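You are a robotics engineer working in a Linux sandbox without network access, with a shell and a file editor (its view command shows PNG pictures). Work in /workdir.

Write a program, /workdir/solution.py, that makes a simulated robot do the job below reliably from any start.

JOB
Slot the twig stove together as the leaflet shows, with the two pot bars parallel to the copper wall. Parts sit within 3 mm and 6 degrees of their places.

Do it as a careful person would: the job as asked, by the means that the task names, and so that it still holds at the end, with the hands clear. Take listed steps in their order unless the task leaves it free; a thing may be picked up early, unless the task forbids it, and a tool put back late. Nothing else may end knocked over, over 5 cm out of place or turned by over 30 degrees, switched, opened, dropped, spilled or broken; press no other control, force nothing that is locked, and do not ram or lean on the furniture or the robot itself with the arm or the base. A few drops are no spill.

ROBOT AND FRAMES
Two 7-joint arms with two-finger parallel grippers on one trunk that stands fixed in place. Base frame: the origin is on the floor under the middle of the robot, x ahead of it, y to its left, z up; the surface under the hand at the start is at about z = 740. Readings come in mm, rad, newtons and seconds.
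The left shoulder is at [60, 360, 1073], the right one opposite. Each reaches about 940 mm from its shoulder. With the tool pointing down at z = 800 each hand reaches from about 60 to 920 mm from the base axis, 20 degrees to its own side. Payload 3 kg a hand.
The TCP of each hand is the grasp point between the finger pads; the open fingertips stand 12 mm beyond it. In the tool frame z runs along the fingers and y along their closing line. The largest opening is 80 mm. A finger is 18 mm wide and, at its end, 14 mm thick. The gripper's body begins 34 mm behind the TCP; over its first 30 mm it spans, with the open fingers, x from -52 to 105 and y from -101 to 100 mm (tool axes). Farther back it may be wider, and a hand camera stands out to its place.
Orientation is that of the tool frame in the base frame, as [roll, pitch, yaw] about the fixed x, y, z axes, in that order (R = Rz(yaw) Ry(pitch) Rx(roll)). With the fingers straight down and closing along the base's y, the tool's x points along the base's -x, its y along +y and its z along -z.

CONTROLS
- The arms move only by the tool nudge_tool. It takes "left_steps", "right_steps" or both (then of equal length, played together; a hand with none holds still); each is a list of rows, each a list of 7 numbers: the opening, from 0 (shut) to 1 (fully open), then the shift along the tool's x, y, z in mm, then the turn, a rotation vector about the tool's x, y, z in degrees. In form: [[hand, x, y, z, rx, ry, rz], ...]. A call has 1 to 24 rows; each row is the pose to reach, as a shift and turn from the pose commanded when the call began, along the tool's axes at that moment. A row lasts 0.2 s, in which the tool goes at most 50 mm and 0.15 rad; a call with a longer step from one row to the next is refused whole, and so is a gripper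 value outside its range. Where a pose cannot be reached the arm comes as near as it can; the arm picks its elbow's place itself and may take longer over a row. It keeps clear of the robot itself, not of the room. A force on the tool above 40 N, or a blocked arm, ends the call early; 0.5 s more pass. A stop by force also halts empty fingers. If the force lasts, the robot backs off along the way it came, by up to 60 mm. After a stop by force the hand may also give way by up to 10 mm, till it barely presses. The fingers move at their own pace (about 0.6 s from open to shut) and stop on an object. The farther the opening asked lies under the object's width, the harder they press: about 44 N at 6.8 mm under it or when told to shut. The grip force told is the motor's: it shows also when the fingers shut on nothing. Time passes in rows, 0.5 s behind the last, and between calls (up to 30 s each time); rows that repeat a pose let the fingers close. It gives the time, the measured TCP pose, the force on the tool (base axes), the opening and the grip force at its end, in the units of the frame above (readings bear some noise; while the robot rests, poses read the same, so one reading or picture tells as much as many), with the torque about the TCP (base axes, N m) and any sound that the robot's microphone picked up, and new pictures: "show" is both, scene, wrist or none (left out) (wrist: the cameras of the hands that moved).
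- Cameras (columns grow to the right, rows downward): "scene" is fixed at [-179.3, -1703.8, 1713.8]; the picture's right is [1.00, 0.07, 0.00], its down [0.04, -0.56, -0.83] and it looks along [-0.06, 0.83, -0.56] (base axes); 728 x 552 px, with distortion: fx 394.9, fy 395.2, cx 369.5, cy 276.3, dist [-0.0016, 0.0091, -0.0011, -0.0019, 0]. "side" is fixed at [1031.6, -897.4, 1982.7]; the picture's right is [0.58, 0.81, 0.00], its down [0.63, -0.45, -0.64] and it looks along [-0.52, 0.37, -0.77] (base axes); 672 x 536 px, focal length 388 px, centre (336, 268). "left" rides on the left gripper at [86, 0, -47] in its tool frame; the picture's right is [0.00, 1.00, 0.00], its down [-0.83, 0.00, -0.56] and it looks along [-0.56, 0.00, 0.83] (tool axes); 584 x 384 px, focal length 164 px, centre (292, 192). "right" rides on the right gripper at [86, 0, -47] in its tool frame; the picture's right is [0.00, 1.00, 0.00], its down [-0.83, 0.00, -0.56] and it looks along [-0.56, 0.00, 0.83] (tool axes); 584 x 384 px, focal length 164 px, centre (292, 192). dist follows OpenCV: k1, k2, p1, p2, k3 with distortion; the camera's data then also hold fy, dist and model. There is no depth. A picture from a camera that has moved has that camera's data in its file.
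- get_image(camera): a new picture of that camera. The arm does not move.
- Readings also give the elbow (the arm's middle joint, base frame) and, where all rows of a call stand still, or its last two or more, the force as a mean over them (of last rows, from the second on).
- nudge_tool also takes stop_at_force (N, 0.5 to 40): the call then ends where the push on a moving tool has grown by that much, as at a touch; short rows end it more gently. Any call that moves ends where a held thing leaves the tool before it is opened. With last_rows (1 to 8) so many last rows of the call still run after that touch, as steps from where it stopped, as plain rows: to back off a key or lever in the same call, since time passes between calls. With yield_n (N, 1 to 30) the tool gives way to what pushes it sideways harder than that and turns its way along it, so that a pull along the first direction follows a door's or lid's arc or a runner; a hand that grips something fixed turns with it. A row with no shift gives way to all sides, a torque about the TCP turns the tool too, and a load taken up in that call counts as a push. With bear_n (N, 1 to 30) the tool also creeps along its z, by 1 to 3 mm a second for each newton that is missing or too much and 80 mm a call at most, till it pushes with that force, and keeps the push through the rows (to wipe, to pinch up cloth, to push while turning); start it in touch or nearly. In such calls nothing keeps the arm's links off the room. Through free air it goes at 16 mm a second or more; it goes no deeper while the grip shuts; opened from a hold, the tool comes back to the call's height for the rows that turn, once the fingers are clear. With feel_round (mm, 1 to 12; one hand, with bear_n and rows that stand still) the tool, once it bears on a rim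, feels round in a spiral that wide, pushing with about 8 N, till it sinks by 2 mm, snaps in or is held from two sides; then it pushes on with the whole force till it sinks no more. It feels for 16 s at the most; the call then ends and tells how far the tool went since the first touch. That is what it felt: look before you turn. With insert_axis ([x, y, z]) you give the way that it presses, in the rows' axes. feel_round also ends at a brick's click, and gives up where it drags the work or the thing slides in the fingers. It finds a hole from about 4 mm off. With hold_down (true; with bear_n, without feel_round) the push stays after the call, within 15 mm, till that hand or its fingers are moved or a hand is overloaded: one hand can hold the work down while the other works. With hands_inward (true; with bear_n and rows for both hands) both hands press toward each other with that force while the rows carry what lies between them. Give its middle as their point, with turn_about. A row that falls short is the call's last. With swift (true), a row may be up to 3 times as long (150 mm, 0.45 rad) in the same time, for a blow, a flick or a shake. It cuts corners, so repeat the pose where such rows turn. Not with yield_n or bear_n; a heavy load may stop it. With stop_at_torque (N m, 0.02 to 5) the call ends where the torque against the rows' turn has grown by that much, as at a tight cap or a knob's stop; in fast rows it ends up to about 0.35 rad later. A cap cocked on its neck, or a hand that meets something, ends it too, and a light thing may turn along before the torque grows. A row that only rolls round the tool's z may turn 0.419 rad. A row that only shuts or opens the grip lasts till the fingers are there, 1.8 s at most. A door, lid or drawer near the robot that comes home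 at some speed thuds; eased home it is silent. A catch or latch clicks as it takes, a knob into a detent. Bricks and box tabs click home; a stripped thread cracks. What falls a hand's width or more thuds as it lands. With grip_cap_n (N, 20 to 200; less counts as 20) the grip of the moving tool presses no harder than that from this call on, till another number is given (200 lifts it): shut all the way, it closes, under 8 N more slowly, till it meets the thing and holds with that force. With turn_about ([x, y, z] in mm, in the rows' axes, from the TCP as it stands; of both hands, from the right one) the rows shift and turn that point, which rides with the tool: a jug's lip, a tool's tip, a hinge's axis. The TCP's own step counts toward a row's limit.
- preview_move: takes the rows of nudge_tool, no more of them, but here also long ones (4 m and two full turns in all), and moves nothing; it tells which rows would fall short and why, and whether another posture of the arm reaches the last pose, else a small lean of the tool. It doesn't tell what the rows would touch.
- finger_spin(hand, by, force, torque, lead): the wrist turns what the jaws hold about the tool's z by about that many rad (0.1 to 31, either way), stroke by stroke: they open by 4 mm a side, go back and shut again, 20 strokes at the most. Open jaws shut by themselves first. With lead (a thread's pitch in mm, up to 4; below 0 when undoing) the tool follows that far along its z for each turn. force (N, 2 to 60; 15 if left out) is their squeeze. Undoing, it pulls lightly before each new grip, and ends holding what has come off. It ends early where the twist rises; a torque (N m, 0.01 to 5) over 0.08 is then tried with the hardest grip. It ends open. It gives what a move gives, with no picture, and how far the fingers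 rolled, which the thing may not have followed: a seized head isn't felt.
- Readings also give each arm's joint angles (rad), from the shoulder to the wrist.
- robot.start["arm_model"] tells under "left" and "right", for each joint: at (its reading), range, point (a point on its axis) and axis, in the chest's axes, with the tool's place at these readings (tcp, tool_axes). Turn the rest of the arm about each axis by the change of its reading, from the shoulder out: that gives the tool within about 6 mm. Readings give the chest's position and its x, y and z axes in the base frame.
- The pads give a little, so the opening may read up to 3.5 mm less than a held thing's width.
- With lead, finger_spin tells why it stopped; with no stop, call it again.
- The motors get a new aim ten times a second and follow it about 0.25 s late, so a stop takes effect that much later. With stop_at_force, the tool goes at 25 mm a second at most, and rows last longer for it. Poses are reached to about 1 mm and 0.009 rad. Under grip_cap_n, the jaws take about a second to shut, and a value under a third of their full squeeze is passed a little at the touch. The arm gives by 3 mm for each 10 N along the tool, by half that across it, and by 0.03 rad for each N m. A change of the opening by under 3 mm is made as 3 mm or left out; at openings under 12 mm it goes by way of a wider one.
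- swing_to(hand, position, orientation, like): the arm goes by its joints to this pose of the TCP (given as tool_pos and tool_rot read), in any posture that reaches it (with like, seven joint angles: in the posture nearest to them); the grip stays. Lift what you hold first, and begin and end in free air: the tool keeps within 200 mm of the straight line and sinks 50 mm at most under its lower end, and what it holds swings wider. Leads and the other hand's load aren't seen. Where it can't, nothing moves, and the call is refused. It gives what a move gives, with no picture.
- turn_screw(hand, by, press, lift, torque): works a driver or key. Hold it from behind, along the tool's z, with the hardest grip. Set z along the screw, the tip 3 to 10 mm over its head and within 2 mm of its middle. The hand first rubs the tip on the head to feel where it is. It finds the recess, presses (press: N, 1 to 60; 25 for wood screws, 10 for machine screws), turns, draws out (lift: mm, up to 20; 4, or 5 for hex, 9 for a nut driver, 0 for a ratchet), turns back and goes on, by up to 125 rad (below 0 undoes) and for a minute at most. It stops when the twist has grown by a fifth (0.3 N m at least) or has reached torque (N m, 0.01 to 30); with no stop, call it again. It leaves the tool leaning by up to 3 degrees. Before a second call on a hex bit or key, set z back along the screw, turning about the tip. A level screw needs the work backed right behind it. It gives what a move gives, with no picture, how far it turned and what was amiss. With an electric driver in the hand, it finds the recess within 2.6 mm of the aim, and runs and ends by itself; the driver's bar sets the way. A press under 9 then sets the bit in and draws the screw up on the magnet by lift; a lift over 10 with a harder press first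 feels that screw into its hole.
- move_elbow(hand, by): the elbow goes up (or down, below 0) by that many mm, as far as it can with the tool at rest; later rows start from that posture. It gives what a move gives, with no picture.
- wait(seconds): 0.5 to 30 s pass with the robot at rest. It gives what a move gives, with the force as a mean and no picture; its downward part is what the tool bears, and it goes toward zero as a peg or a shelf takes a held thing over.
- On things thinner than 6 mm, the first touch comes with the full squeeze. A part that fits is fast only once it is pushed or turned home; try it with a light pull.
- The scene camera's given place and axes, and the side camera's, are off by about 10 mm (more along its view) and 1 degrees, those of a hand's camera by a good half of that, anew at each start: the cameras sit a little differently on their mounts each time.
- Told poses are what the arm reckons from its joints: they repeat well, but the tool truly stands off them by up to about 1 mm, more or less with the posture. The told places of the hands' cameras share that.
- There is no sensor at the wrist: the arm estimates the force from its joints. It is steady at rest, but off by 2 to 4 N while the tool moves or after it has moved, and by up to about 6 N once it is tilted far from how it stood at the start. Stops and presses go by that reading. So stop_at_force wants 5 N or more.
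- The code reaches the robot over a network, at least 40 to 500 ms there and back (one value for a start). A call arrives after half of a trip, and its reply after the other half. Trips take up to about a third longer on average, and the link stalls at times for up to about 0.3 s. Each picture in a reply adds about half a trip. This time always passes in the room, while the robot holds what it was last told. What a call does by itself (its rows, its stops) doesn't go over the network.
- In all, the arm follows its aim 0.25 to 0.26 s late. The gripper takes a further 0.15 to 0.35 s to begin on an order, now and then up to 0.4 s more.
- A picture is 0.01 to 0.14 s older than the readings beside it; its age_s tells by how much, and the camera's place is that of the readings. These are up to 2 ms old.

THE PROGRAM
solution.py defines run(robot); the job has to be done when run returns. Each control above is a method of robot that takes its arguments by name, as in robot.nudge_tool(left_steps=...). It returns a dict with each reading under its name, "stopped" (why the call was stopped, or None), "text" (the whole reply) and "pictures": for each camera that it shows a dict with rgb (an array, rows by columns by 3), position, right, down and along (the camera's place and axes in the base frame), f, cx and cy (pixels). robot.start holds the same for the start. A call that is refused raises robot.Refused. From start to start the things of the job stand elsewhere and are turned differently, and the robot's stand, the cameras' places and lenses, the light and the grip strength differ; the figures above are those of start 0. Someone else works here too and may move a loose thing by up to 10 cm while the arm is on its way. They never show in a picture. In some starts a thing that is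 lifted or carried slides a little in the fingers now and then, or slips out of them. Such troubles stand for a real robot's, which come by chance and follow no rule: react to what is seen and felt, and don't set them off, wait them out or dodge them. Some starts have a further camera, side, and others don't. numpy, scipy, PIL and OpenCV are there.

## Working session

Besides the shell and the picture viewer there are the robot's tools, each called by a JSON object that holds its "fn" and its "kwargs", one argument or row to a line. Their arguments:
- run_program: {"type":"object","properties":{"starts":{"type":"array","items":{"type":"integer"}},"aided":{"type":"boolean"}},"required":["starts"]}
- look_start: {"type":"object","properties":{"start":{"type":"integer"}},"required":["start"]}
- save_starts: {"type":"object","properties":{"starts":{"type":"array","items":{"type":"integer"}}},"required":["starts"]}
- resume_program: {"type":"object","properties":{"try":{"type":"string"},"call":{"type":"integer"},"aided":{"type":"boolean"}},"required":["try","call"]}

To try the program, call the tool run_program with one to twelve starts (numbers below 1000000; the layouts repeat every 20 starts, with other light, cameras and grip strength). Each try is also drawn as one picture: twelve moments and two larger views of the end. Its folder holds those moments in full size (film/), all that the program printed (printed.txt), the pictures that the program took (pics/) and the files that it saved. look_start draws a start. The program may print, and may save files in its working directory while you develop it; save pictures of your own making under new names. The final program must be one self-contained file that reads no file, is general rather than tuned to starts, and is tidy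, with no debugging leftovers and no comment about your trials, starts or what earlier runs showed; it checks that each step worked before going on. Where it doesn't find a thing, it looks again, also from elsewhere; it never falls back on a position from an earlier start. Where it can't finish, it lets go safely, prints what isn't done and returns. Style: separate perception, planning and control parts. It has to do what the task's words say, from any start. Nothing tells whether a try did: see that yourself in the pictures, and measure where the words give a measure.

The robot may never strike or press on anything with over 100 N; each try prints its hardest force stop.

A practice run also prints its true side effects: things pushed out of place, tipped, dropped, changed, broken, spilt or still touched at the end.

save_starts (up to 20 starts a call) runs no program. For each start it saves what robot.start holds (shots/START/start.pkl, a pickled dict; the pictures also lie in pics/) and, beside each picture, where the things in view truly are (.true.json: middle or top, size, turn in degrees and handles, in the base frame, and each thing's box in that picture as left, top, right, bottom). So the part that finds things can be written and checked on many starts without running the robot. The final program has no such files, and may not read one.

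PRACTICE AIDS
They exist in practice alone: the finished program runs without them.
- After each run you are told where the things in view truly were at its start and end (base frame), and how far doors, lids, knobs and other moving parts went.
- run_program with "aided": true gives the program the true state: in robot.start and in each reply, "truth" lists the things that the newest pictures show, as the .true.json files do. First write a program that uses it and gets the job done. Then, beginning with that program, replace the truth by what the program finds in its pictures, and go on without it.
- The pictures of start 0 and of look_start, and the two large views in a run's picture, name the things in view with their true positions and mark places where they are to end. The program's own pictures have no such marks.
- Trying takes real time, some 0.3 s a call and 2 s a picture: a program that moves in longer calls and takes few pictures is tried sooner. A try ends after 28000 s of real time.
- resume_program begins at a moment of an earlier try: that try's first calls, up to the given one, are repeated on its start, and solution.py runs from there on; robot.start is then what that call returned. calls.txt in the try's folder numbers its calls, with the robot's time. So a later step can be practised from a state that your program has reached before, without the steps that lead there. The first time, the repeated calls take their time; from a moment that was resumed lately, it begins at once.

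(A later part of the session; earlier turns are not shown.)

```bash
cd /workdir; cat src/10_model.py src/20_shapes.py
```

```text
"""Slots the twig stove together with the two arms.

The steps are the leaflet's: fire basket, four posts, three vented walls, the
copper wall, the top frame and the two pot bars.  The file has five parts:
the model (shapes of the kit and of the hands), perception (fits these shapes
to the hand cameras' pictures), planning (grasps and clear paths), control
(arm moves) and the job itself.  Lengths are in mm and angles in degrees.
"""
import itertools
from dataclasses import dataclass
from typing import NamedTuple

import cv2
import numpy as np
from scipy.spatial import cKDTree
from scipy.spatial.transform import Rotation


# =============================================================================
# Model: geometry helpers
# =============================================================================

X, Y, Z = np.eye(3)
SIGNS = (-1, 1)
CORNERS = tuple(itertools.product(SIGNS, SIGNS))


def turn(vector):
    """Rotation matrix of a rotation vector."""
    return cv2.Rodrigues(np.radians(np.asarray(vector, float)))[0]


def turn_vector(matrix):
    return Rotation.from_matrix(matrix).as_rotvec(degrees=True)


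def compose(place, rotation):
    result = np.eye(4)
    result[:3, :3], result[:3, 3] = rotation, place
    return result


def pose(place=(0, 0, 0), vector=(0, 0, 0)):
    return compose(place, turn(vector))


def inverse(a):
    return compose(-a[:3, 3] @ a[:3, :3], a[:3, :3].T)


def apply(a, points):
    return np.asarray(points, float) @ a[:3, :3].T + a[:3, 3]


def shifted(a, by):
    return compose(a[:3, 3] + by, a[:3, :3])


def as_pose(six):
    return pose(six[:3], six[3:])


def as_six(a):
    return np.r_[a[:3, 3], turn_vector(a[:3, :3])]


def distance(a, b):
    """How far two poses are apart: (mm, degrees)."""
    cosine = (np.sum(a[:3, :3] * b[:3, :3]) - 1) / 2
    return np.linalg.norm(a[:3, 3] - b[:3, 3]), np.degrees(np.arccos(np.clip(cosine, -1, 1)))


def unit(vector):
    return vector / max(np.linalg.norm(vector), 1e-9)


def square_to(vector, axis):
    """The direction of what is left of a vector without its part along the axis."""
    return unit(vector - axis * (vector @ axis))


def wrap(angle):
    return (angle + 180) % 360 - 180


def heading(vector):
    return np.degrees(np.arctan2(vector[1], vector[0]))


def swing(a, b):
    """Rotation vector of the least turn that takes direction a to direction b."""
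    axis = np.cross(a, b)
    return unit(axis) * np.degrees(np.arctan2(np.linalg.norm(axis), a @ b))


class Boxes:
    """A set of oriented boxes, which stands for solid things."""

    def __init__(self, centres=(), axes=(), halves=()):
        self.centres = np.reshape(centres, (-1, 3)).astype(float)
        self.axes = np.reshape(axes, (-1, 3, 3)).astype(float)
        self.halves = np.reshape(halves, (-1, 3)).astype(float)

    @classmethod
    def spanning(cls, *ranges):
        """Upright boxes, each given as (x0, x1, y0, y1, z0, z1)."""
        ends = np.reshape(ranges, (-1, 3, 2))
        return cls(ends.mean(2), [np.eye(3)] * len(ends), np.ptp(ends, axis=2) / 2)

    @classmethod
    def beam(cls, a, b, half):
        """A square beam from one point to another, with one pair of faces upright."""
        side = unit(np.cross(Z, b - a))
        return cls((a + b) / 2, np.c_[unit(b - a), side, np.cross(unit(b - a), side)],
                   (np.linalg.norm(b - a) / 2, half, half))

    def __add__(self, other):
        return Boxes(np.r_[self.centres, other.centres], np.r_[self.axes, other.axes],
                     np.r_[self.halves, other.halves])

    def at(self, a):
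        return Boxes(apply(a, self.centres), a[:3, :3] @ self.axes, self.halves)

    def reach(self):
        """Half the extent of each box along the base axes."""
        return np.einsum("nij,nj->ni", abs(self.axes), self.halves)

    def lowest(self):
        return (self.centres - self.reach())[:, 2].min()

    def highest(self):
        return (self.centres + self.reach())[:, 2].max()

    def gap(self, other, enough=50.0):
        """Least distance to the other set (a lower bound; below 0 if they overlap)."""
        apart = abs(self.centres[:, None] - other.centres) - self.reach()[:, None] - other.reach()
        i, j = np.nonzero(apart.max(2) < enough)
        if not len(i):
            return enough
        a, b = self.axes[i].transpose(0, 2, 1), other.axes[j].transpose(0, 2, 1)
        crossed = np.cross(a[:, :, None], b[:, None]).reshape(-1, 9, 3)
        size = np.linalg.norm(crossed, axis=2, keepdims=True)
        ways = np.concatenate([a, b, np.where(size > 1e-3, crossed / (size + 1e-12), a[:, :1])], 1)
        gaps = (abs(ways @ (self.centres[i] - other.centres[j])[..., None])
                - abs(ways @ self.axes[i]) @ self.halves[i][..., None]
                - abs(ways @ other.axes[j]) @ other.halves[j][..., None])
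        return min(enough, gaps.max(1).min())

    def hide(self, eye, points, grow=-0.15):
        """Which of the points cannot be seen from the eye."""
        rays, offsets, halves = points - eye, self.centres - eye, self.halves + grow
        along = rays @ offsets.T / np.linalg.norm(rays, axis=1)[:, None]
        i, j = np.nonzero((offsets ** 2).sum(1) - along ** 2 < (halves ** 2).sum(1))
        ways = np.einsum("ni,nij->nj", rays[i], self.axes[j]) + 1e-9
        middles = np.einsum("ni,nij->nj", offsets, self.axes)[j]
        a, b = (middles - halves[j]) / ways, (middles + halves[j]) / ways
        enter, leave = np.minimum(a, b).max(1), np.maximum(a, b).min(1)
        hidden = np.zeros(len(points), bool)
        hidden[i[(0 < enter) & (enter < np.minimum(leave, 1))]] = True
        return hidden


# =============================================================================
# Model: the kit and the hands
# =============================================================================

PITCH = 54.0          # from the stove's middle to a post, along each side
PLATE_TOP = 12.0      # heights on the stove, from under the pan's feet
SOCKET_TOP = 32.0
POST_LENGTH = 102.0   # without its pin
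WALL_HEIGHT = 81.0
BAR_HEIGHT = 23.4
COLLAR_TOP = 18.5     # heights on the frame
NOTCH_FLOOR = 6.5
BAR_REST = 3.5
NOTCH_OFFSET = 22.0
BOARD_HALF = (149.3, 379.5)
BOARD_THICKNESS = 9.0
TABLE_HEIGHT = 740.0


class Shape:
    """A kind of part: its solid, points along its edges, and the turns that leave it alike.

    Its origin is in the middle of its underside, as it stands in the stove.
    """

    def __init__(self, name, turns=1):
        self.name = name
        self.alike = [pose(vector=Z * 360 * k / turns) for k in range(turns)]
        self.rests = [pose()]    # the ways in which it can lie on a flat surface
        self.solid = Boxes()
        self.points = np.zeros((0, 3))
        self.tangents = np.zeros((0, 3))

    def nearest_alike(self, place, other):
        """Of the poses that look like this one, the one that is turned most like the other."""
        return min((place @ turned for turned in self.alike), key=lambda alike: distance(alike, other)[1])

    def mismatch(self, place, other):
        """The farthest that any point of the shape is moved between two poses."""
        moves = apply(self.nearest_alike(place, other), self.points) - apply(other, self.points)
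        return np.linalg.norm(moves, axis=1).max()

    @property
    def upright_rests(self):
        """Standing on the board; the basket also stands aslant over the board's edge."""
        return self.rests[:1] + [pose(vector=14 * Y)] * (self is BASKET)

    def headings(self, rest, step):
        """A way of lying, turned to every heading that looks different; no point moves by over a step."""
        repeats = sum(np.allclose((rest @ turned)[2, :3], rest[2, :3], atol=1e-6) for turned in self.alike)
        count = np.ceil(24 / repeats * self.mismatch(pose(vector=15 * Z) @ rest, rest) / step / 1.5)
        return [pose(vector=Z * yaw) @ rest for yaw in np.arange(0, 360 / repeats, 360 / repeats / max(count, 1))]

    def include(self, other, place):
        self.solid += other.solid.at(place)
        self.add_edge(apply(place, other.points), other.tangents @ place[:3, :3].T)

    def block(self, *ranges):
        self.solid += Boxes.spanning(ranges)

    def tube(self, x, y, outer, inner, z0, z1):
        (ox, oy), (ix, iy) = np.broadcast_to(outer, 2), np.broadcast_to(inner, 2)
        for s in SIGNS:
            self.block(x + s * ix, x + s * ox, y - oy, y + oy, z0, z1)
            self.block(x - ox, x + ox, y + s * iy, y + s * oy, z0, z1)

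    def round_tube(self, outer, inner, z0, z1, staves=16):
        half = outer * np.pi / staves
        for k in range(staves):
            stave = Boxes.spanning((inner - 0.3, outer - 0.6, -half, half, z0, z1))
            self.solid += stave.at(pose(vector=Z * 360 * k / staves))

    def add_edge(self, points, tangents):
        self.points = np.r_[self.points, points]
        self.tangents = np.r_[self.tangents, np.broadcast_to(tangents, points.shape)]

    def line(self, a, b, spacing=4.0):
        way = np.subtract(b, a)
        count = max(1, round(np.linalg.norm(way) / spacing))
        self.add_edge(a + np.outer((np.arange(count) + 0.75) / (count + 0.5), way), unit(way))

    def rectangle(self, x, y, z, half, spacing=4.0):
        hx, hy = np.broadcast_to(half, 2)
        for s in SIGNS:
            self.line((x - hx, y + s * hy, z), (x + hx, y + s * hy, z), spacing)
            self.line((x + s * hx, y - hy, z), (x + s * hx, y + hy, z), spacing)

    def uprights(self, x, y, z0, z1, half):
        hx, hy = np.broadcast_to(half, 2)
        for i, j in CORNERS:
            self.line((x + i * hx, y + j * hy, z0), (x + i * hx, y + j * hy, z1))

    def profile(self, corners, half_thickness):
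        """The edges of an upright plate, from the (x, z) corners of its right half."""
        corners = corners + [(-x, z) for x, z in reversed(corners)]
        for (x0, z0), (x1, z1) in zip(corners, np.roll(corners, 1, axis=0)):
            self.line((x0, -half_thickness / 2, z0), (x0, half_thickness / 2, z0), 0.5)
            for y in (-half_thickness, half_thickness):
                self.line((x0, y, z0), (x1, y, z1))

    def circle(self, centre, radius, count, u=X, v=Y):
        angles = np.arange(count) * 2 * np.pi / count
        cos, sin = np.cos(angles)[:, None], np.sin(angles)[:, None]
        self.add_edge(centre + radius * (cos * u + sin * v), cos * v - sin * u)


def make_pan():
    shape = Shape("ash pan", 4)
    shape.block(-72, 72, -72, 72, PLATE_TOP - 2, PLATE_TOP)
    shape.block(-60, 60, -60, 60, 0, PLATE_TOP)
    for z in (PLATE_TOP - 1.8, PLATE_TOP - 0.6):
        shape.rectangle(0, 0, z, 72.1)
    for x, y in np.multiply(CORNERS, PITCH):
        shape.tube(x, y, 11.2, 9.7, PLATE_TOP - 1, SOCKET_TOP)
        shape.uprights(x, y, PLATE_TOP, SOCKET_TOP, 11.2)
        for z, half in ((SOCKET_TOP - 0.3, 11.2), (SOCKET_TOP, 9.7), (PLATE_TOP, 11.2)):
            shape.rectangle(x, y, z, half, 5)
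    shape.round_tube(39, 37, PLATE_TOP - 1, 16)
    for radius, z in itertools.product((38.8, 37.2), (PLATE_TOP, 16)):
        shape.circle(Z * z, radius, 32)
    return shape


def make_basket():
    shape = Shape("fire basket", 24)
    shape.rests += [pose(Z * 34, 180 * X), pose((0, 17, 36), 90 * X)]
    shape.round_tube(35.8, 34.4, 0, 33.6)
    for yaw in (0, 30, 60):
        shape.solid += Boxes.spanning((-25, 25, -25, 25, 0, 2)).at(pose(vector=Z * yaw))
    for radius, z in ((35.8, 33.6), (34.4, 33.6), (35.8, 0.3)):
        shape.circle(Z * z, radius, 48)
    return shape


def make_post():
    shape = Shape("corner post", 4)
    shape.rests.append(pose((0, 56, 8), 90 * X))
    shape.block(-8, 8, -8, 8, 0, POST_LENGTH)
    shape.block(-3.3, 3.3, -3.3, 3.3, POST_LENGTH, POST_LENGTH + 8)
    shape.uprights(0, 0, 4, POST_LENGTH, 8)
    shape.circle(Z * (POST_LENGTH + 10), 1.5, 8)
    for face, s in itertools.product(shape.alike, SIGNS):
        shape.line(*apply(face, [(8, s * 1.3, 6), (8, s * 1.3, 92)]), 10)
        shape.line(*apply(face, [(8, s * 2.85, POST_LENGTH), (8, s * 8, POST_LENGTH)]), 2.5)
        shape.line(*apply(face, [(8, s * 2.85, POST_LENGTH), (4, s * 2.85, POST_LENGTH)]))
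    return shape


def make_wall(name):
    shape = Shape(name, 2)
    shape.alike += [turned @ pose(Z * WALL_HEIGHT, 180 * X) for turned in shape.alike]
    shape.rests.append(pose((0, WALL_HEIGHT / 2, 1), 90 * X))
    shape.block(-49.3, 49.3, -1, 1, 3, WALL_HEIGHT - 3)
    shape.block(-46.4, 46.4, -1, 1, 0, WALL_HEIGHT)
    shape.profile([(46.4, 0), (49.3, 3), (49.3, WALL_HEIGHT - 3), (46.4, WALL_HEIGHT)], 1)
    return shape


def make_vented_wall():
    shape = make_wall("vented wall")
    for x, y, z in itertools.product(range(-30, 31, 15), SIGNS, (14, WALL_HEIGHT - 14)):
        shape.circle(np.array([x, y, z]), 3.3, 6, X, Z)
    return shape


def make_copper_wall():
    shape = make_wall("copper wall")
    middle = WALL_HEIGHT / 2
    for y, s in CORNERS:
        shape.line((-18, y, middle + 21 * s), (18, y, middle + 21 * s))
        shape.line((27 * s, y, middle - 13), (27 * s, y, middle + 13))
    return shape


def make_frame():
    """The pot bars lie along its x, in the notches of the collar."""
    shape = Shape("top frame", 2)
    shape.tube(0, 0, 63.85, 40, 0.4, 2.4)
    shape.tube(0, 0, 42.5, 40, 0, NOTCH_FLOOR)
    for z, half, spacing in ((2.4, 63.85, 5), (0.4, 63.85, 5), (0.4, 40, 5), (3.1, 42.5, 8)):
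        shape.rectangle(0, 0, z, half, spacing)
    near, far = NOTCH_OFFSET - 2.6, NOTCH_OFFSET + 2.6
    for s in SIGNS:
        shape.block(-42.5, 42.5, s * 40, s * 42.5, 0, COLLAR_TOP)
        for y0, y1 in ((-42.5, -far), (-near, near), (far, 42.5)):
            shape.block(s * 40, s * 42.5, y0, y1, 0, COLLAR_TOP)
            for half in (40, 42.5):
                shape.line((s * half, y0 + 2, COLLAR_TOP), (s * half, y1 - 2, COLLAR_TOP), 5)
        for half in (40, 42.5):
            shape.line((-half, s * half, COLLAR_TOP), (half, s * half, COLLAR_TOP), 5)
    for i, j in CORNERS:
        shape.circle(np.array([i * PITCH, j * PITCH, 1.2]), 4.2, 10)
    return shape


def make_bar():
    """Its two feet straddle the collar."""
    shape = Shape("pot bar", 2)
    shape.rests.append(pose((0, 12, 2), 90 * X))
    shape.block(-55, 55, -2, 2, 3, BAR_HEIGHT)
    for s in SIGNS:
        shape.block(s * 43.5, s * 58, -2, 2, 0, BAR_HEIGHT - 3)
    shape.profile([(43.5, 3), (43.5, 0), (58, 0), (58, BAR_HEIGHT - 3), (55, BAR_HEIGHT)], 2)
    return shape


PAN, BASKET, POST, FRAME = make_pan(), make_basket(), make_post(), make_frame()
VENTED_WALL, COPPER_WALL, BAR = make_vented_wall(), make_copper_wall(), make_bar()

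# The board's holders: the kind of part that each takes, and that part's pose on the board.
HOLDERS = ([(POST, pose((-95, -135 - 60 * k, 0))) for k in range(4)]
           + [(VENTED_WALL if k < 3 else COPPER_WALL, pose((-90 + 65 * k, 280, 0), -90 * Z)) for k in range(4)]
           + [(BAR, pose((50, -285 - 55 * k, 0))) for k in range(2)])


def make_board(holders):
    """Its origin is on its top; its x points away from the robot."""
    shape = Shape("board")
    shape.rectangle(0, 0, 0, BOARD_HALF, 12)
    for kind, place in holders:
        x, y = place[:2, 3]
        half, height = {POST: ((15, 15), 14), BAR: ((65.5, 8.3), 8)}.get(kind, ((7.4, 57), 14))
        shape.tube(x, y, half, np.subtract(half, 5), 0, height)
        for z in (0, height):
            shape.rectangle(x, y, z, half, 8)
    return shape


BOARD, BARE_BOARD = make_board(HOLDERS), make_board([])

# What the arms keep out of, in the board's frame: the board, the table, all beyond
# the table's ends, and the room that the leaflet may take up behind the board.
SURROUNDINGS = (Boxes.spanning((-150, 150, -380, 380, -40, 0), (-215, 400, -570, 570, -60, -BOARD_THICKNESS),
                               *[(-1200, 600, s * 580, s * 900, -700, 900) for s in SIGNS])
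                + Boxes.spanning((0, 200, -360, 360, 0, 310)).at(pose((165, 0, -BOARD_THICKNESS), 25 * Y)))

# The hand in its tool frame: body, back, camera, the camera's stalk and wrist.
HAND_BODY = Boxes.spanning((-23, 23, -101, 101, -64, -35), (-32, 32, -104, 104, -108, -64),
                           (-52, -23, -17, 17, -82, -35))
HAND_CAMERA = Boxes.spanning((72, 108, -15, 15, -74, -34), (50, 72, -9, 9, -80, -58), (23, 50, -9, 9, -92, -68))
WRIST = Boxes.spanning((-46, 46, -46, 46, -265, -108))
CAMERA_MOUNT = compose((86, 0, -47), turn(-34.25 * Y) @ turn(90 * Z))
FULL_OPENING = 80.0
SIDES = ("left", "right")
SHOULDERS = {"left": np.array([60.0, 360.0, 1073.0]), "right": np.array([60.0, -360.0, 1073.0])}
OTHER = {"left": "right", "right": "left"}


def fingers(opening):
    y = opening / 2
    return Boxes.spanning(*[(-9, 9, s * y, s * (y + 14), -10, 11) for s in SIGNS],
                          *[(-11, 11, s * (y + 4), s * (y + 26), -36, -10) for s in SIGNS])


def hand_solid(opening):
    return HAND_BODY + HAND_CAMERA + WRIST + (Boxes() if opening is None else fingers(opening))


@dataclass(eq=False)
class Seat:
    """A part's place on the stove."""
    shape: Shape
    pose: np.ndarray    # in the pan's frame, whose x points away from the robot
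    depth: float        # from where the part first meets the stove to where it rests


def leaflet_steps():
    """The seats, step by step.  The copper wall faces the robot and the bars run along it."""
    across = -90 * Z
    top = PLATE_TOP + POST_LENGTH
    groove = top - SOCKET_TOP
    return [
        [Seat(BASKET, pose(Z * PLATE_TOP), 4)],
        [Seat(POST, pose((-i * PITCH, j * PITCH, PLATE_TOP)), SOCKET_TOP - PLATE_TOP) for i, j in CORNERS],
        [Seat(VENTED_WALL, pose((PITCH, 0, SOCKET_TOP), across), groove)]
        + [Seat(VENTED_WALL, pose((0, s * PITCH, SOCKET_TOP)), groove) for s in SIGNS],
        [Seat(COPPER_WALL, pose((-PITCH, 0, SOCKET_TOP), across), groove)],
        [Seat(FRAME, pose(Z * top, across), 10)],
        [Seat(BAR, pose((-s * NOTCH_OFFSET, 0, top + BAR_REST), across), COLLAR_TOP - BAR_REST) for s in SIGNS],
    ]
```

```bash
cd /workdir; cat src/30_vision.py src/40_scene.py
```

```text
# =============================================================================
# Perception: fitting shapes to the edges in pictures
# =============================================================================

# How far a pose may be off, along and about its own axes.
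CERTAIN = (1e-3,) * 6
AS_TOLD = (0.7, 0.7, 0.7, 0.12, 0.12, 0.12)
AS_MOUNTED = (6, 6, 6, 0.7, 0.7, 0.7)
LYING_FLAT = (3, 3, 0.2, 0.1, 0.1, 2)
IN_A_SLOT = (0.8, 0.8, 1, 1.5, 1.5, 1)
ANYHOW = (3, 3, 3, 5, 5, 5)

COARSE_TO_FINE = (6, 4, 2.5, 1.5)    # px, how far from the model an edge is sought
FINE = (3, 2, 1.5)
DIRECTIONS = 8


def sample(image, pixels):
    return cv2.remap(image, np.float32(pixels), None, cv2.INTER_CUBIC)


class Body:
    """Something with a pose that pictures may correct."""

    def __init__(self, place, doubt, shape=None):
        self.prior = self.pose = place
        self.doubt = np.array(doubt, float)
        self.shape = shape
        self.in_view = 0      # points of its outline that the last pictures should show
        self.support = 0.0    # the share of them that they do show

    @property
    def solid(self):
        return self.shape.solid.at(self.pose)


class Trace(NamedTuple):
    """A shape's edge points as a view should show them."""
    points: np.ndarray
    pixels: np.ndarray
    normals: np.ndarray
    depths: np.ndarray
    outline: np.ndarray    # whether the point stands against something other than the shape itself

    def only(self, chosen):
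        return Trace(*(values[chosen] for values in self))

    def crowding(self):
        """How far a parallel edge is where the picture blurs the two into one.  The outline wins."""
        a, b = cKDTree(self.pixels).query_pairs(7, output_type="ndarray").T
        a, b = np.r_[a, b], np.r_[b, a]
        alignment = np.sum(self.normals[a] * self.normals[b], axis=1, keepdims=True)
        across = (self.normals[a] + alignment * self.normals[b]) / 2
        apart = abs(np.sum((self.pixels[a] - self.pixels[b]) * across, axis=1))
        apart *= (apart < 3) & (abs(alignment[:, 0]) > 0.97)
        result = np.zeros(len(self.pixels))
        np.maximum.at(result, a, apart * np.where(self.outline[a], 0.3, np.where(self.outline[b], 10, 1)))
        return result


class View:
    """A hand camera's picture, with the pose that it was taken from."""

    def __init__(self, picture, tool, mount, hands):
        self.tool, self.mount, self.hands = Body(tool, AS_TOLD), mount, hands
        self.focal = picture["f"]
        self.centre = np.array([picture["cx"], picture["cy"]]) - 0.5
        self.image = cv2.GaussianBlur(np.float32(picture["rgb"]), (0, 0), 0.6)
        self.size = np.array(self.image.shape[1::-1])
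        self.slopes = [cv2.Sobel(self.image, -1, *order, scale=1 / 8) for order in ((1, 0), (0, 1))]
        self.faintest = max(1.5, 3 * np.median(np.linalg.norm(self.slopes[0], axis=2)))
        self.edge_maps = {}

    @property
    def camera(self):
        return self.tool.pose @ self.mount.pose

    def as_told(self, place):
        """A pose in the room, as this camera's arm would reckon it."""
        return self.tool.prior @ inverse(self.tool.pose) @ place

    def project(self, points):
        local = apply(inverse(self.camera), points)
        depths = np.maximum(local[..., 2], 1e-3)
        return local[..., :2] * (self.focal / depths)[..., None] + self.centre, depths

    def shows(self, points, solids):
        pixels, depths = self.project(points)
        shown = (depths > 25) & np.all((pixels > 5) & (pixels < self.size - 6), axis=1)
        eye = self.camera[:3, 3]
        shown[shown] = ~solids.hide(eye, points[shown])
        shown[shown] = ~self.hands.hide(eye, points[shown], 2.5)
        return shown

    def trace(self, shape, place, scenery, stride=1):
        solid, eye = shape.solid.at(place), self.camera[:3, 3]
        shown = stride * np.flatnonzero(self.shows(apply(place, shape.points[::stride]), scenery + solid))
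        points, tangents = apply(place, shape.points[shown]), shape.tangents[shown] @ place[:3, :3].T
        pixels, depths = self.project(points)
        ways = self.project(points + tangents)[0] - pixels
        lengths = np.linalg.norm(ways, axis=1) + 1e-9
        aside = np.cross(points - eye, tangents)
        aside *= 0.5 / (np.linalg.norm(aside, axis=1, keepdims=True) + 1e-9)
        backed = [solid.hide(eye, eye + 5 * (points + s * aside - eye), 0.1) for s in SIGNS]
        trace = Trace(shape.points[shown], pixels, ways[:, ::-1] * (1, -1) / lengths[:, None], depths,
                      ~np.all(backed, axis=0))
        return trace.only(lengths * depths > 0.25 * self.focal)

    def seek_edges(self, trace, radius):
        """The offset and strength of the best edge along each normal; strength 0 where there is none."""
        if not len(trace.pixels):
            return np.zeros((2, 0))
        steps = np.arange(-radius - 0.5, radius + 0.6, 0.5)
        grid = trace.pixels[:, None] + steps[:, None] * trace.normals[:, None]
        dx, dy = (sample(slope, grid) for slope in self.slopes)
        nx, ny = np.float32(trace.normals.T[:, :, None, None])
        across, along = np.linalg.norm(dx * nx + dy * ny, axis=2), np.linalg.norm(dy * nx - dx * ny, axis=2)
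        before, here, after = across[:, :-2], across[:, 1:-1], across[:, 2:]
        peaks = (here >= before) & (here > after) & (here > np.maximum(self.faintest, 1.5 * along[:, 1:-1]))
        merit = peaks * np.sqrt(here) * np.exp(-(steps[1:-1] / radius) ** 2)
        best = np.arange(len(merit)), merit.argmax(1)
        bend = np.minimum(before[best] - 2 * here[best] + after[best], -1e-6)
        return steps[best[1] + 1] + 0.25 * (before[best] - after[best]) / bend, here[best] * peaks[best]

    def edge_map(self, slack):
        """For each direction and pixel, how much more than by chance an edge lies within the slack."""
        if slack not in self.edge_maps:
            channel = np.hypot(*self.slopes).argmax(2)[..., None]
            dx, dy = (np.take_along_axis(slope, channel, 2)[..., 0] / self.faintest for slope in self.slopes)
            edges = cv2.Canny(np.int16(100 * dx), np.int16(100 * dy), 100, 200, L2gradient=True) > 0
            maps = []
            for angle in np.arange(DIRECTIONS) * np.pi / DIRECTIONS:
                facing = abs(dx * np.cos(angle) + dy * np.sin(angle)) > 0.92 * np.hypot(dx, dy)
                away = cv2.distanceTransform(np.uint8(~(edges & facing)), cv2.DIST_L2, 3)
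                near = np.exp(-np.minimum(away / slack, 5) ** 2)
                maps.append(near - cv2.blur(near, (8 * slack + 9,) * 2) / 2)
            self.edge_maps[slack] = np.pad(np.array(maps)[:, 1:-1, 1:-1], ((0, 0), (1, 1), (1, 1)))
        return self.edge_maps[slack]

    def rate_shifts(self, shape, place, scenery, shifts, step):
        """How well the shape's outline meets the picture's edges at each shift: a sum and its count."""
        trace = self.trace(shape, place, scenery, len(shape.points) // 300 + 1)
        trace = trace.only(trace.outline)
        if not len(trace.points):
            return 0, 0
        slack = int(np.clip(np.ceil(0.7 * step * self.focal / trace.depths.mean()), 1, 8))
        facing = np.rint(np.arctan2(*trace.normals.T[::-1]) / np.pi * DIRECTIONS).astype(int) % DIRECTIONS
        x, y, z = (np.float32(apply(inverse(self.camera) @ place, trace.points).T[:, None])
                   + np.float32((shifts @ self.camera[:3, :3]).T[..., None]))
        zoom = np.float32(self.focal) / np.maximum(z, 1)
        columns, rows = (np.clip(values * zoom + float(middle + 0.5), 0, int(size - 1)).astype(int)
                         for values, middle, size in zip((x, y), self.centre, self.size))
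        return self.edge_map(slack)[facing, rows, columns].sum(1), len(facing)


class Match:
    """A body's edge points, each paired with the edge that a view shows near it."""

    def __init__(self, view, body, scenery, radius):
        self.view, self.body, self.radius = view, body, radius
        trace = view.trace(body.shape, body.pose, scenery)
        offsets, strengths = view.seek_edges(trace, radius)
        found = (strengths > 0) & (trace.outline | (radius <= FINE[0]))
        self.in_view, self.confirmed = trace.outline.sum(), np.sum(trace.outline & found & (abs(offsets) < 1))
        self.trace = trace.only(found)
        self.targets = self.trace.pixels + offsets[found, None] * self.trace.normals
        self.variances = (0.2 + (view.faintest / strengths[found]) ** 2 + trace.crowding()[found] ** 2
                          + (0.4 * view.focal / self.trace.depths) ** 2)

    def linearised(self):
        """Residuals, their weights, and their slopes by the poses of body, tool and mount."""
        view, camera, normals = self.view, self.view.camera, self.trace.normals
        points = apply(self.body.pose, self.trace.points)
        pixels, depths = view.project(points)
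        residuals = np.sum((pixels - self.targets) * normals, axis=1)
        pulls = np.c_[view.focal * normals, np.sum((view.centre - pixels) * normals, axis=1)]
        pulls = pulls / depths[:, None] @ camera[:3, :3].T
        slopes = [sign * part @ frame[:3, :3]
                  for sign, frame in ((1, self.body.pose), (-1, view.tool.pose), (-1, camera))
                  for part in (pulls, np.radians(np.cross(points - frame[:3, 3], pulls)))]
        weights = 1 / (self.variances + (3 * residuals / self.radius) ** 2)
        return residuals, weights, np.hstack(slopes)


def adjust(views, bodies, scenery, radii, cameras=True):
    """Corrects the bodies and the cameras' poses, each within its doubt, till the edges agree."""
    unknowns = list(dict.fromkeys(bodies + [body for view in views if cameras for body in (view.tool, view.mount)]))
    columns = {body: np.arange(6) + 6 * k for k, body in enumerate(unknowns)}
    stiffness = np.concatenate([body.doubt for body in unknowns]) ** -2.0
    for radius in radii:
        matches = []
        for body in bodies:
            others = sum((other.solid for other in bodies if other is not body), scenery)
            matches += [Match(view, body, others, radius) for view in views]
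        for _ in range(3):
            normal = np.diag(stiffness)
            pull = stiffness * np.concatenate([as_six(inverse(body.prior) @ body.pose) for body in unknowns])
            for match in matches:
                residuals, weights, slopes = match.linearised()
                own = np.concatenate([columns[body] for body in (match.body, match.view.tool, match.view.mount)
                                      if body in columns])
                slopes = slopes[:, :len(own)]
                normal[np.ix_(own, own)] += slopes.T * weights @ slopes
                pull[own] += slopes.T @ (weights * residuals)
            for body, step in zip(unknowns, np.linalg.solve(normal, -pull).reshape(-1, 6)):
                body.pose = body.pose @ as_pose(step)
    for body in bodies:
        body.in_view = sum(match.in_view for match in matches if match.body is body)
        body.support = sum(match.confirmed for match in matches if match.body is body) / (body.in_view + 10)


def fit(views, shape, place, doubt, scenery, radii=COARSE_TO_FINE):
    body = Body(place, doubt, shape)
    adjust(views, [body], scenery, radii, cameras=False)
    return body


def scan(views, shape, places, scenery, shifts, step):
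    """Each of the poses at the shift that suits it best, with its merit."""
    for place in places:
        sums, counts = zip(*(view.rate_shifts(shape, place, scenery, shifts, step) for view in views))
        if sum(counts):
            merits = sum(sums) / (sum(counts) + 30)
            yield merits.max(), shifted(place, shifts[merits.argmax()])


def best_first(rated):
    return [item for _, item in sorted(rated, key=lambda pair: -pair[0])]


def lattice(half, step, u=X, v=Y):
    """Points that cover a rectangle of the given half sides."""
    counts = np.ceil(np.broadcast_to(half, 2) / step - 0.5)
    return np.array([step * (i * u + j * v) for i in np.arange(-counts[0], counts[0] + 1)
                     for j in np.arange(-counts[1], counts[1] + 1)])


# =============================================================================
# Perception: where the things are
# =============================================================================

CONVINCING = 0.5      # the share of a shape's outline that the pictures have to show
BEYOND_DOUBT = 0.8
WELL_IN_VIEW = 80     # outline points
NOTCHES_SEEN = 10.0


def spot_board(views, cell=6):
    """The board's rough pose, from its wood colour on the grey table; None if it is not in sight."""
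    pattern = np.pad(np.ones([int(2 * half / cell) for half in BOARD_HALF], np.float32), 7)
    cells = np.moveaxis(np.mgrid[-480:480:cell, -840:840:cell, :1][..., 0], 0, -1)
    warmths = [np.clip((v.image[..., 0] - v.image[..., 2]) / (v.image.sum(2) + 30), 0, 1) for v in views]
    best, found = 0.35, None
    for yaw in range(-40, 41, 2):
        plane = pose((680, 0, TABLE_HEIGHT + BOARD_THICKNESS), Z * yaw)
        from_above = np.max([sample(warmth, view.project(apply(plane, cells))[0])
                             for view, warmth in zip(views, warmths)], axis=0)
        _, merit, _, (j, i) = cv2.minMaxLoc(cv2.matchTemplate(from_above, pattern, cv2.TM_CCOEFF_NORMED))
        if merit > best:
            best, found = merit, plane @ pose(cells[i, j] + cell * (np.r_[pattern.shape, 1] - 1) / 2)
    return found


def notch_evidence(views, frame, scenery):
    """Above 0 where the collar's notches are seen where this pose has them; below 0 if on the other sides."""
    evidence = 0.0
    for view, quarter, s in itertools.product(views, range(4), SIGNS):
        y, z = s * NOTCH_OFFSET, COLLAR_TOP - 2.5
        spots = apply(frame @ pose(vector=Z * 90 * quarter),
                      [(41.25, y - 8, z), (41.25, y + 8, z), (41.25, y, z), (41.25, y, z + 11)])
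        sight = unit(view.camera[:3, 3] - spots[2]) @ frame[:3, :3] @ turn(Z * 90 * quarter)
        if view.shows(spots, scenery).all() and abs(sight[0]) > max(0.25, abs(sight[1]) * 0.7):
            pixels, depths = view.project(spots)
            left, right, notch, behind = sample(view.image, pixels[None])[0]
            open_there = np.linalg.norm(notch - (left + right) / 2) - np.linalg.norm(notch - behind)
            evidence += (-1) ** quarter * open_there / view.faintest * min(1, view.focal / depths[2]) ** 2
    return evidence


def search(views, shape, around, half, scenery, rests):
    """Seeks a shape all over an area, in the given ways of lying; None if it is not seen there."""
    step, tile = 6, 102
    rated = []
    for middle in apply(around, lattice(half, tile)):
        nearest = best_first((view.shows(middle + lattice(tile / 2, 20) + 20 * Z, scenery).mean()
                              / np.linalg.norm(view.camera[:3, 3] - middle), view) for view in views)[:2]
        places = [shifted(lying, middle) for rest in rests for lying in shape.headings(rest, step)]
        rated += scan(nearest, shape, places, Boxes(), lattice(tile / 2, step), step)
    tried, best = [], None
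    for place in best_first(rated)[:200]:
        if all(shape.mismatch(place, other) > 12 for other in tried) and shape.solid.at(place).gap(scenery) > -6:
            tried.append(place)
            body = fit(views, shape, place, ANYHOW, scenery, (8, 6) + COARSE_TO_FINE)
            if body.solid.gap(scenery) > -3 and body.support > (best.support if best else CONVINCING):
                best = body
            if len(tried) == 8 or (best and best.support > BEYOND_DOUBT):
                break
    return best


@dataclass(eq=False)
class Part:
    shape: Shape
    pose: np.ndarray    # where it was last seen


def parts_in_holders(board):
    return [Part(shape, board @ place) for shape, place in HOLDERS]


class Scene:
    """What the hand cameras have found out about the board, the stove and the loose parts."""

    def __init__(self):
        self.mounts = {side: Body(CAMERA_MOUNT, AS_MOUNTED) for side in SIDES}
        self.board = self.pan = None
        self.loose = []
        self.filled = []

    @property
    def stove(self):
        shape = Shape("stove")
        shape.include(PAN, pose())
        for seat in self.filled:
            shape.include(seat.shape, seat.pose)
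        return shape

    def loose_solids(self, without=None):
        return sum((part.shape.solid.at(part.pose) for part in self.loose if part is not without), Boxes())

    def solids(self, without=None):
        return BOARD.solid.at(self.board) + self.stove.solid.at(self.pan) + self.loose_solids(without)

    def on_board(self, place):
        return pose((*place[:2, 3], self.board[2, 3]), Z * heading(place[:3, 0]))

    def survey(self, views):
        """Finds the whole kit and calibrates the cameras on it.  Tells whether that worked."""
        board = Body(self.board, (20, 20, 0.5, 0.05, 0.05, 3), BARE_BOARD)
        adjust(views, [board], Boxes(), (16, 12, 8, 5, 3))
        self.loose = parts_in_holders(board.pose)
        board.shape = BOARD
        adjust(views, [board], self.loose_solids(), COARSE_TO_FINE)
        bodies = [board]
        for shape in (PAN, FRAME, BASKET):
            scenery = sum((body.solid for body in bodies), self.loose_solids())
            found = search(views, shape, board.pose, np.add(BOARD_HALF, 40), scenery, shape.upright_rests)
            if board.support < CONVINCING or not found:
                return False
            bodies.append(Body(shape.nearest_alike(found.pose, board.pose), ANYHOW, shape))
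        adjust(views, bodies, self.loose_solids(), (8,) + COARSE_TO_FINE)
        if any(distance(view.tool.pose, view.tool.prior)[0] > 2.5 for view in views):
            return False
        self.mounts = {side: Body(mount.pose, CERTAIN) for side, mount in self.mounts.items()}
        self.board = board.pose
        self.pan = self.on_board(bodies[1].pose)
        self.loose = [Part(body.shape, body.pose) for body in bodies[2:]] + parts_in_holders(board.pose)
        self.turn_by_notches(views, self.loose[0])
        return True

    def turn_by_notches(self, views, part):
        if part.shape is FRAME and notch_evidence(views, part.pose, self.solids(part)) < -NOTCHES_SEEN:
            part.pose = part.pose @ pose(vector=90 * Z)

    def take_bearings(self, views):
        """Corrects the views' poses by the board and the stove.  Tells whether the stove is where it was."""
        stove = Body(self.pan, LYING_FLAT, self.stove)
        adjust(views, [Body(self.board, CERTAIN, BOARD), stove], self.loose_solids(), COARSE_TO_FINE[1:])
        if stove.support > CONVINCING and stove.in_view > WELL_IN_VIEW:
            self.pan = self.on_board(stove.pose)
        return stove.support > CONVINCING or stove.in_view <= WELL_IN_VIEW

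    def find_stove(self, views):
        stove = self.stove
        stove.alike = PAN.alike
        found = search(views, stove, self.pan, 150, BOARD.solid.at(self.board), stove.rests)
        if found:
            self.pan = self.on_board(PAN.nearest_alike(found.pose, self.pan))
        return bool(found) and self.take_bearings(views)

    def confirm(self, views, part):
        """Measures a part where it was last seen.  Tells whether it is still there."""
        doubt = ANYHOW if part.shape in (BASKET, FRAME) else IN_A_SLOT
        body = fit(views, part.shape, part.pose, doubt, self.solids(part))
        if body.support > CONVINCING:
            part.pose = body.pose
            self.turn_by_notches(views, part)
        return body.support > CONVINCING

    def find(self, views, part, around, half):
        """Seeks a part that has moved, first upright and then fallen over."""
        for rests in (part.shape.upright_rests, part.shape.rests[1:]):
            found = search(views, part.shape, self.on_board(around), half, self.solids(part), rests)
            if found:
                part.pose = found.pose
                self.turn_by_notches(views, part)
                return True
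        return False

    def measure_held(self, views, part, tool):
        """Measures a part that may have slid or turned between the fingers.  Tells whether it was seen."""
        closing = abs(tool[:3, 1] @ part.pose[:3, :3])
        doubt, scenery = np.r_[3 - 2.3 * closing, 0.8 + 3 * closing], self.solids(part)
        body = fit(views, part.shape, part.pose, doubt, scenery)
        turned = [tool @ pose(vector=Y * angle) @ inverse(tool) @ part.pose for angle in range(-24, 25, 2)]
        for place in best_first(scan(views, part.shape, turned, scenery, lattice(12, 1.5, *tool[:3, 0:3:2].T), 1.5))[:1]:
            slid = fit(views, part.shape, place, doubt, scenery)
            if slid.support > body.support + 0.03:
                body = slid
        if body.support > CONVINCING:
            part.pose = body.pose
        return body.support > CONVINCING
```

```bash
cd /workdir; cat src/50_plan.py src/60_control.py
```

```text
# =============================================================================
# Planning: what the arms can reach, and the ways between poses
# =============================================================================

POINTING_DOWN = np.diag([-1.0, 1.0, -1.0])
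UPPER_ARM, FOREARM, FOREARM_KINK = 326.6, 392.8, 12.1
WRIST_BACK, WRIST_ASIDE = 207.0, 88.0    # from the TCP to the wrist's middle
FULL_STRETCH = 716.0
ROLL_MIDDLE = {"left": -45, "right": 45}
ROLL_RANGE = 150
HEADROOM = 16.0


class Posture:
    """How an arm stands, elbow up, with its tool at a pose."""

    def __init__(self, side, tool):
        self.tool, axis = tool, tool[:3, 2]
        self.flange = tool[:3, 3] - WRIST_BACK * axis
        outward = square_to(self.flange - SHOULDERS[side], axis)
        self.wrist = self.flange - WRIST_ASIDE * outward
        line = self.wrist - SHOULDERS[side]
        self.stretch = np.linalg.norm(line)
        ahead, up = unit(line), square_to(Z, unit(line))
        dip = np.arccos(min(1, (self.stretch ** 2 + FOREARM ** 2 - UPPER_ARM ** 2) / (2 * self.stretch * FOREARM)))
        self.elbow = self.wrist - FOREARM * (np.cos(dip) * ahead - np.sin(dip) * up)
        forearm = turn(np.cross(up, ahead) * FOREARM_KINK) @ unit(self.wrist - self.elbow)
        self.bend = np.linalg.norm(swing(forearm, axis)) * np.sign(forearm @ outward)
        zero = unit(square_to(forearm, axis) + outward)
        self.roll = wrap(np.degrees(np.arctan2(-zero @ tool[:3, 1], -zero @ tool[:3, 0])) - ROLL_MIDDLE[side])
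        self.lean = swing(-Z, axis)
        about = heading(line) + ROLL_MIDDLE[side] + self.roll
        self.yaw = about + wrap(heading(turn(-self.lean) @ -tool[:3, 0]) - about)

    @property
    def strain(self):
        """A cost that grows toward the arm's limits; infinite beyond them."""
        if not (270 < self.stretch < FULL_STRETCH and abs(self.roll) < ROLL_RANGE and 5 < self.bend < 150):
            return np.inf
        excess = np.array([self.stretch - 670, 400 - self.stretch, abs(self.roll) - 110, 30 - self.bend])
        return np.maximum(excess, 0) @ (0.8, 0.1, 0.4, 1.5)

    def solid(self, opening):
        middle = (self.elbow + self.wrist) / 2
        return (hand_solid(opening).at(self.tool) + Boxes.beam(2 * self.wrist - self.flange, self.flange, 50)
                + Boxes.beam(middle, self.wrist, 65) + Boxes.beam(self.elbow, middle, 90))


def pointing(place, yaw, pitch=0):
    """A tool pose: fingers down, camera looking toward the heading, pitched up toward it."""
    return compose(place, turn(Z * yaw) @ turn(-Y * pitch) @ POINTING_DOWN)


def drawn_in(side, tool):
    """The pose, moved toward the shoulder as far as is needed to bring it into reach."""
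    back = unit((SHOULDERS[side] - tool[:3, 3]) * (1, 1, 0))
    return shifted(tool, 1.1 * back * max(0, Posture(side, tool).stretch - FULL_STRETCH + 1))


def leg(side, a, b, pace):
    """Poses from a to b, a row apart, turning the way round that the wrist allows."""
    first, last = Posture(side, a), Posture(side, b)
    yaw, lean = last.yaw - first.yaw, last.lean - first.lean
    if distance(a, b)[1] < 20:
        yaw = wrap(yaw)
    rows = int(max(distance(a, b)[0] / pace, np.hypot(yaw, np.linalg.norm(lean)) / 7)) + 1
    return [compose(a[:3, 3] + share * (b[:3, 3] - a[:3, 3]),
                    turn(first.lean + share * lean) @ turn(Z * (first.yaw + share * yaw)) @ POINTING_DOWN)
            for share in np.arange(1, rows + 1) / rows]


def route(side, start, goal, load, ceiling, pace):
    """Up, across above everything, and down.  The load is all that moves, in the tool's frame."""
    def raised(tool):
        return drawn_in(side, shifted(tool, Z * max(0, ceiling - load.at(tool).lowest())))

    across = [raised(tool) for tool in leg(side, raised(start), raised(goal), pace)]
    rise, fall = leg(side, start, raised(start), pace), leg(side, across[-1], goal, pace)
    return rise + rise[-1:] + across + across[-1:] + fall


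# =============================================================================
# Planning: grips, and places to look from
# =============================================================================

@dataclass(eq=False)
class Grip:
    pose: np.ndarray    # the tool's, in the part's frame
    width: float
    cost: float

    def opening(self, play):
        return min(FULL_OPENING, self.width + 2 * play)


def grips_at(place, width, tilts, yaw=0, cost=0, rise=0):
    """Grips from above, tilted about the closing line.  Rise keeps a tilted finger's corner as high."""
    return [Grip(pointing(place + Z * rise * abs(tilt) / 90, yaw, tilt), width, cost + abs(tilt)) for tilt in tilts]


TILTS = range(-40, 41, 10)
WALL_GRIPS = grips_at((0, 0, WALL_HEIGHT - 9), 2, TILTS)
GRIPS = {
    BASKET: grips_at((0, 0, 24), 72, TILTS),
    POST: grips_at((0, 0, 88), 16, range(-60, 61, 10)),
    VENTED_WALL: WALL_GRIPS,
    COPPER_WALL: WALL_GRIPS,
    FRAME: [grip for yaw in (0, 90) for s in SIGNS
            for grip in grips_at(turn(Z * yaw) @ (0, s * 41.25, 17.5), 2.5, TILTS, yaw, rise=9)],
    BAR: [grip for x in (0, -20, 20) for grip in grips_at((x, 0, 26.5), 4, TILTS, cost=abs(x), rise=6)],
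}
PICK_PLAY, RELEASE_PLAY = 9.0, 5.0


@dataclass(eq=False)
class Transfer:
    """How one hand takes a part to its seat."""
    side: str
    part: Part
    seat: Seat
    grip: Grip
    source: np.ndarray    # the part's pose, of those that look alike
    target: np.ndarray    # its pose when seated, in the pan's frame


class Planner:
    def __init__(self, scene):
        self.scene = scene

    def obstacles(self, without=None):
        return self.scene.solids(without) + SURROUNDINGS.at(self.scene.board)

    def ceiling(self, without=None):
        return self.scene.solids(without).highest() + HEADROOM

    def rest_pose(self, side):
        """Over the near side of the board's own end, out of the other arm's way."""
        outward = np.sign(SHOULDERS[side][1])
        return pointing((520, outward * max(300, outward * self.scene.board[1, 3] + 320), 1020), 0)

    def survey_poses(self, side, lap):
        """Looks at the hand's own half of the board, turned and tilted enough to calibrate its camera."""
        outward = np.sign(SHOULDERS[side][1])
        looks = ((-60, 190, 230, -30, 25), (-30, 190, 190, -100, 0), (-30, 230, 190, 45, 0), (-90, 180, 230, -60, -12))
        return [drawn_in(side, self.scene.board @ pointing((x - 40 * lap, outward * y, z + 30 * lap),
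                                                           outward * (yaw - 15 * lap), pitch))
                for x, y, z, yaw, pitch in looks]

    @staticmethod
    def best_hold(side, shape, place, grip, lift, play, obstacles):
        """The cheapest of a part's alike poses for this grip, and its cost."""
        rated = []
        for alike in (place @ turned for turned in shape.alike):
            tool = alike @ grip.pose
            if tool[2, 2] < 0.1:
                low, high = Posture(side, tool), Posture(side, shifted(tool, Z * lift))
                rated.append((max(low.strain, high.strain) + 0.03 * abs(low.yaw), alike, low))
        best = np.inf, None
        for cost, alike, posture in sorted(rated, key=lambda item: item[0]):
            if cost >= best[0]:
                break
            body_gap = posture.solid(None).gap(obstacles, 15)
            finger_gap = fingers(grip.opening(play)).at(posture.tool).gap(obstacles, 4)
            if body_gap > 2 and finger_gap > -1:
                best = min(best, (cost + 15 - body_gap + 3 * (4 - finger_gap), alike), key=lambda item: item[0])
        return best

    def transfer(self, seat, parts):
        """The easiest way to bring one of the parts to the seat; None if no hand can."""
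        pan, rated = self.scene.pan, []
        around = {part: self.obstacles(part) for part in parts}
        for side, grip in itertools.product(SIDES, GRIPS[seat.shape]):
            placing, target = self.best_hold(side, seat.shape, pan @ seat.pose, grip, seat.depth + HEADROOM,
                                             RELEASE_PLAY, around[parts[0]])
            for part in parts if placing < np.inf else ():
                picking, source = self.best_hold(side, part.shape, part.pose, grip, 50, PICK_PLAY, around[part])
                crossing = max(0, (pan[1, 3] - part.pose[1, 3]) * np.sign(SHOULDERS[side][1]))
                if picking < np.inf:
                    rated.append((-(grip.cost + picking + placing + 0.08 * crossing),
                                  Transfer(side, part, seat, grip, source, inverse(pan) @ target)))
        return next(iter(best_first(rated)), None)

    def lookouts(self, side, point, across, near):
        """Poses from which a hand's camera sees a point, best first: close by and looking along across."""
        obstacles, bearing, rated = self.obstacles(), heading(point - SHOULDERS[side]), []
        height = max(point[2] + 90, self.scene.board[2, 3] + 195)
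        for yaw, away in itertools.product(bearing + np.arange(-75, 76, 15), range(210, 391, 30)):
            way = turn(Z * yaw) @ X
            tool = pointing((*(point - away * way)[:2], height), yaw, 15) @ pose(-CAMERA_MOUNT[:3, 3])
            posture = Posture(side, tool)
            if posture.strain < np.inf and posture.solid(FULL_OPENING).gap(obstacles) > 20:
                rated.append((-away - 150 * (1 - abs(way @ across)) - 3 * posture.strain
                              - 0.1 * distance(tool, near)[0], tool))
        return best_first(rated)


# =============================================================================
# Control
# =============================================================================

FREE_PACE, CARRY_PACE = 40.0, 25.0    # mm a row
ROWS_PER_CALL = 23


class Setback(Exception):
    """A step did not go as planned; it may be tried again."""


class Arms:
    """Moves the arms along poses in the base frame, and keeps the last readings."""

    def __init__(self, robot):
        self.robot = robot
        self.readings = robot.start
        self.openings = {side: min(FULL_OPENING, self.width(side)) for side in SIDES}

    def tool(self, side):
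        rotation = Rotation.from_euler("xyz", self.readings[f"{side}_tool_rot"]).as_matrix()
        return compose(self.readings[f"{side}_tool_pos"], rotation)

    def width(self, side):
        return self.readings[f"{side}_width"]

    def holds(self, side, width):
        return self.openings[side] < width and max(0.6, width - 3.5) < self.width(side) < width + 2.5

    def solid(self, side):
        return Posture(side, self.tool(side)).solid(self.width(side))

    def picture(self, side):
        return self.robot.get_image(camera=side)["pictures"][side]

    def send(self, paths, **options):
        """One call with a row for each pose.  Tells whether it ended at the touch that was asked for."""
        steps = {f"{side}_steps": [[self.openings[side] / FULL_OPENING, *as_six(inverse(self.tool(side)) @ tool).tolist()]
                                   for tool in path] for side, path in paths.items()}
        self.readings = self.robot.nudge_tool(**steps, **options)
        stopped = self.readings["stopped"]
        if stopped and "as was asked" not in stopped:
            raise Setback(stopped)
        return bool(stopped)

    def follow(self, paths):
        """Moves one hand, or both together, through free air."""
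        rows = max(map(len, paths.values()))
        for first in range(0, rows, ROWS_PER_CALL):
            numbers = [*range(first, min(rows, first + ROWS_PER_CALL))]
            piece = {side: [path[min(k, len(path) - 1)] for k in numbers + numbers[-1:]] for side, path in paths.items()}
            self.send(piece)
            for side, path in piece.items():
                if np.any(np.greater(distance(self.tool(side), path[-1]), (9, 1.5))):
                    raise Setback(f"the {side} arm fell short of its aim")

    def step_to(self, side, goal):
        self.follow({side: leg(side, self.tool(side), goal, 15)})

    def feel_to(self, side, goal, force):
        """Moves slowly and stops at a touch.  Tells whether there was one."""
        return self.send({side: leg(side, self.tool(side), goal, 10)}, stop_at_force=force)

    def set_opening(self, side, opening):
        self.openings[side] = float(opening)
        self.send({side: [self.tool(side)] * 3})

    def raise_elbow(self, side):
        """Brings an elbow that has drifted sideways back up, so that the arm keeps to its own room."""
        for _ in range(3):
            if abs(self.readings[f"{side}_joint angles"][2]) > 0.35:
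                self.readings = self.robot.move_elbow(hand=side, by=80)
```

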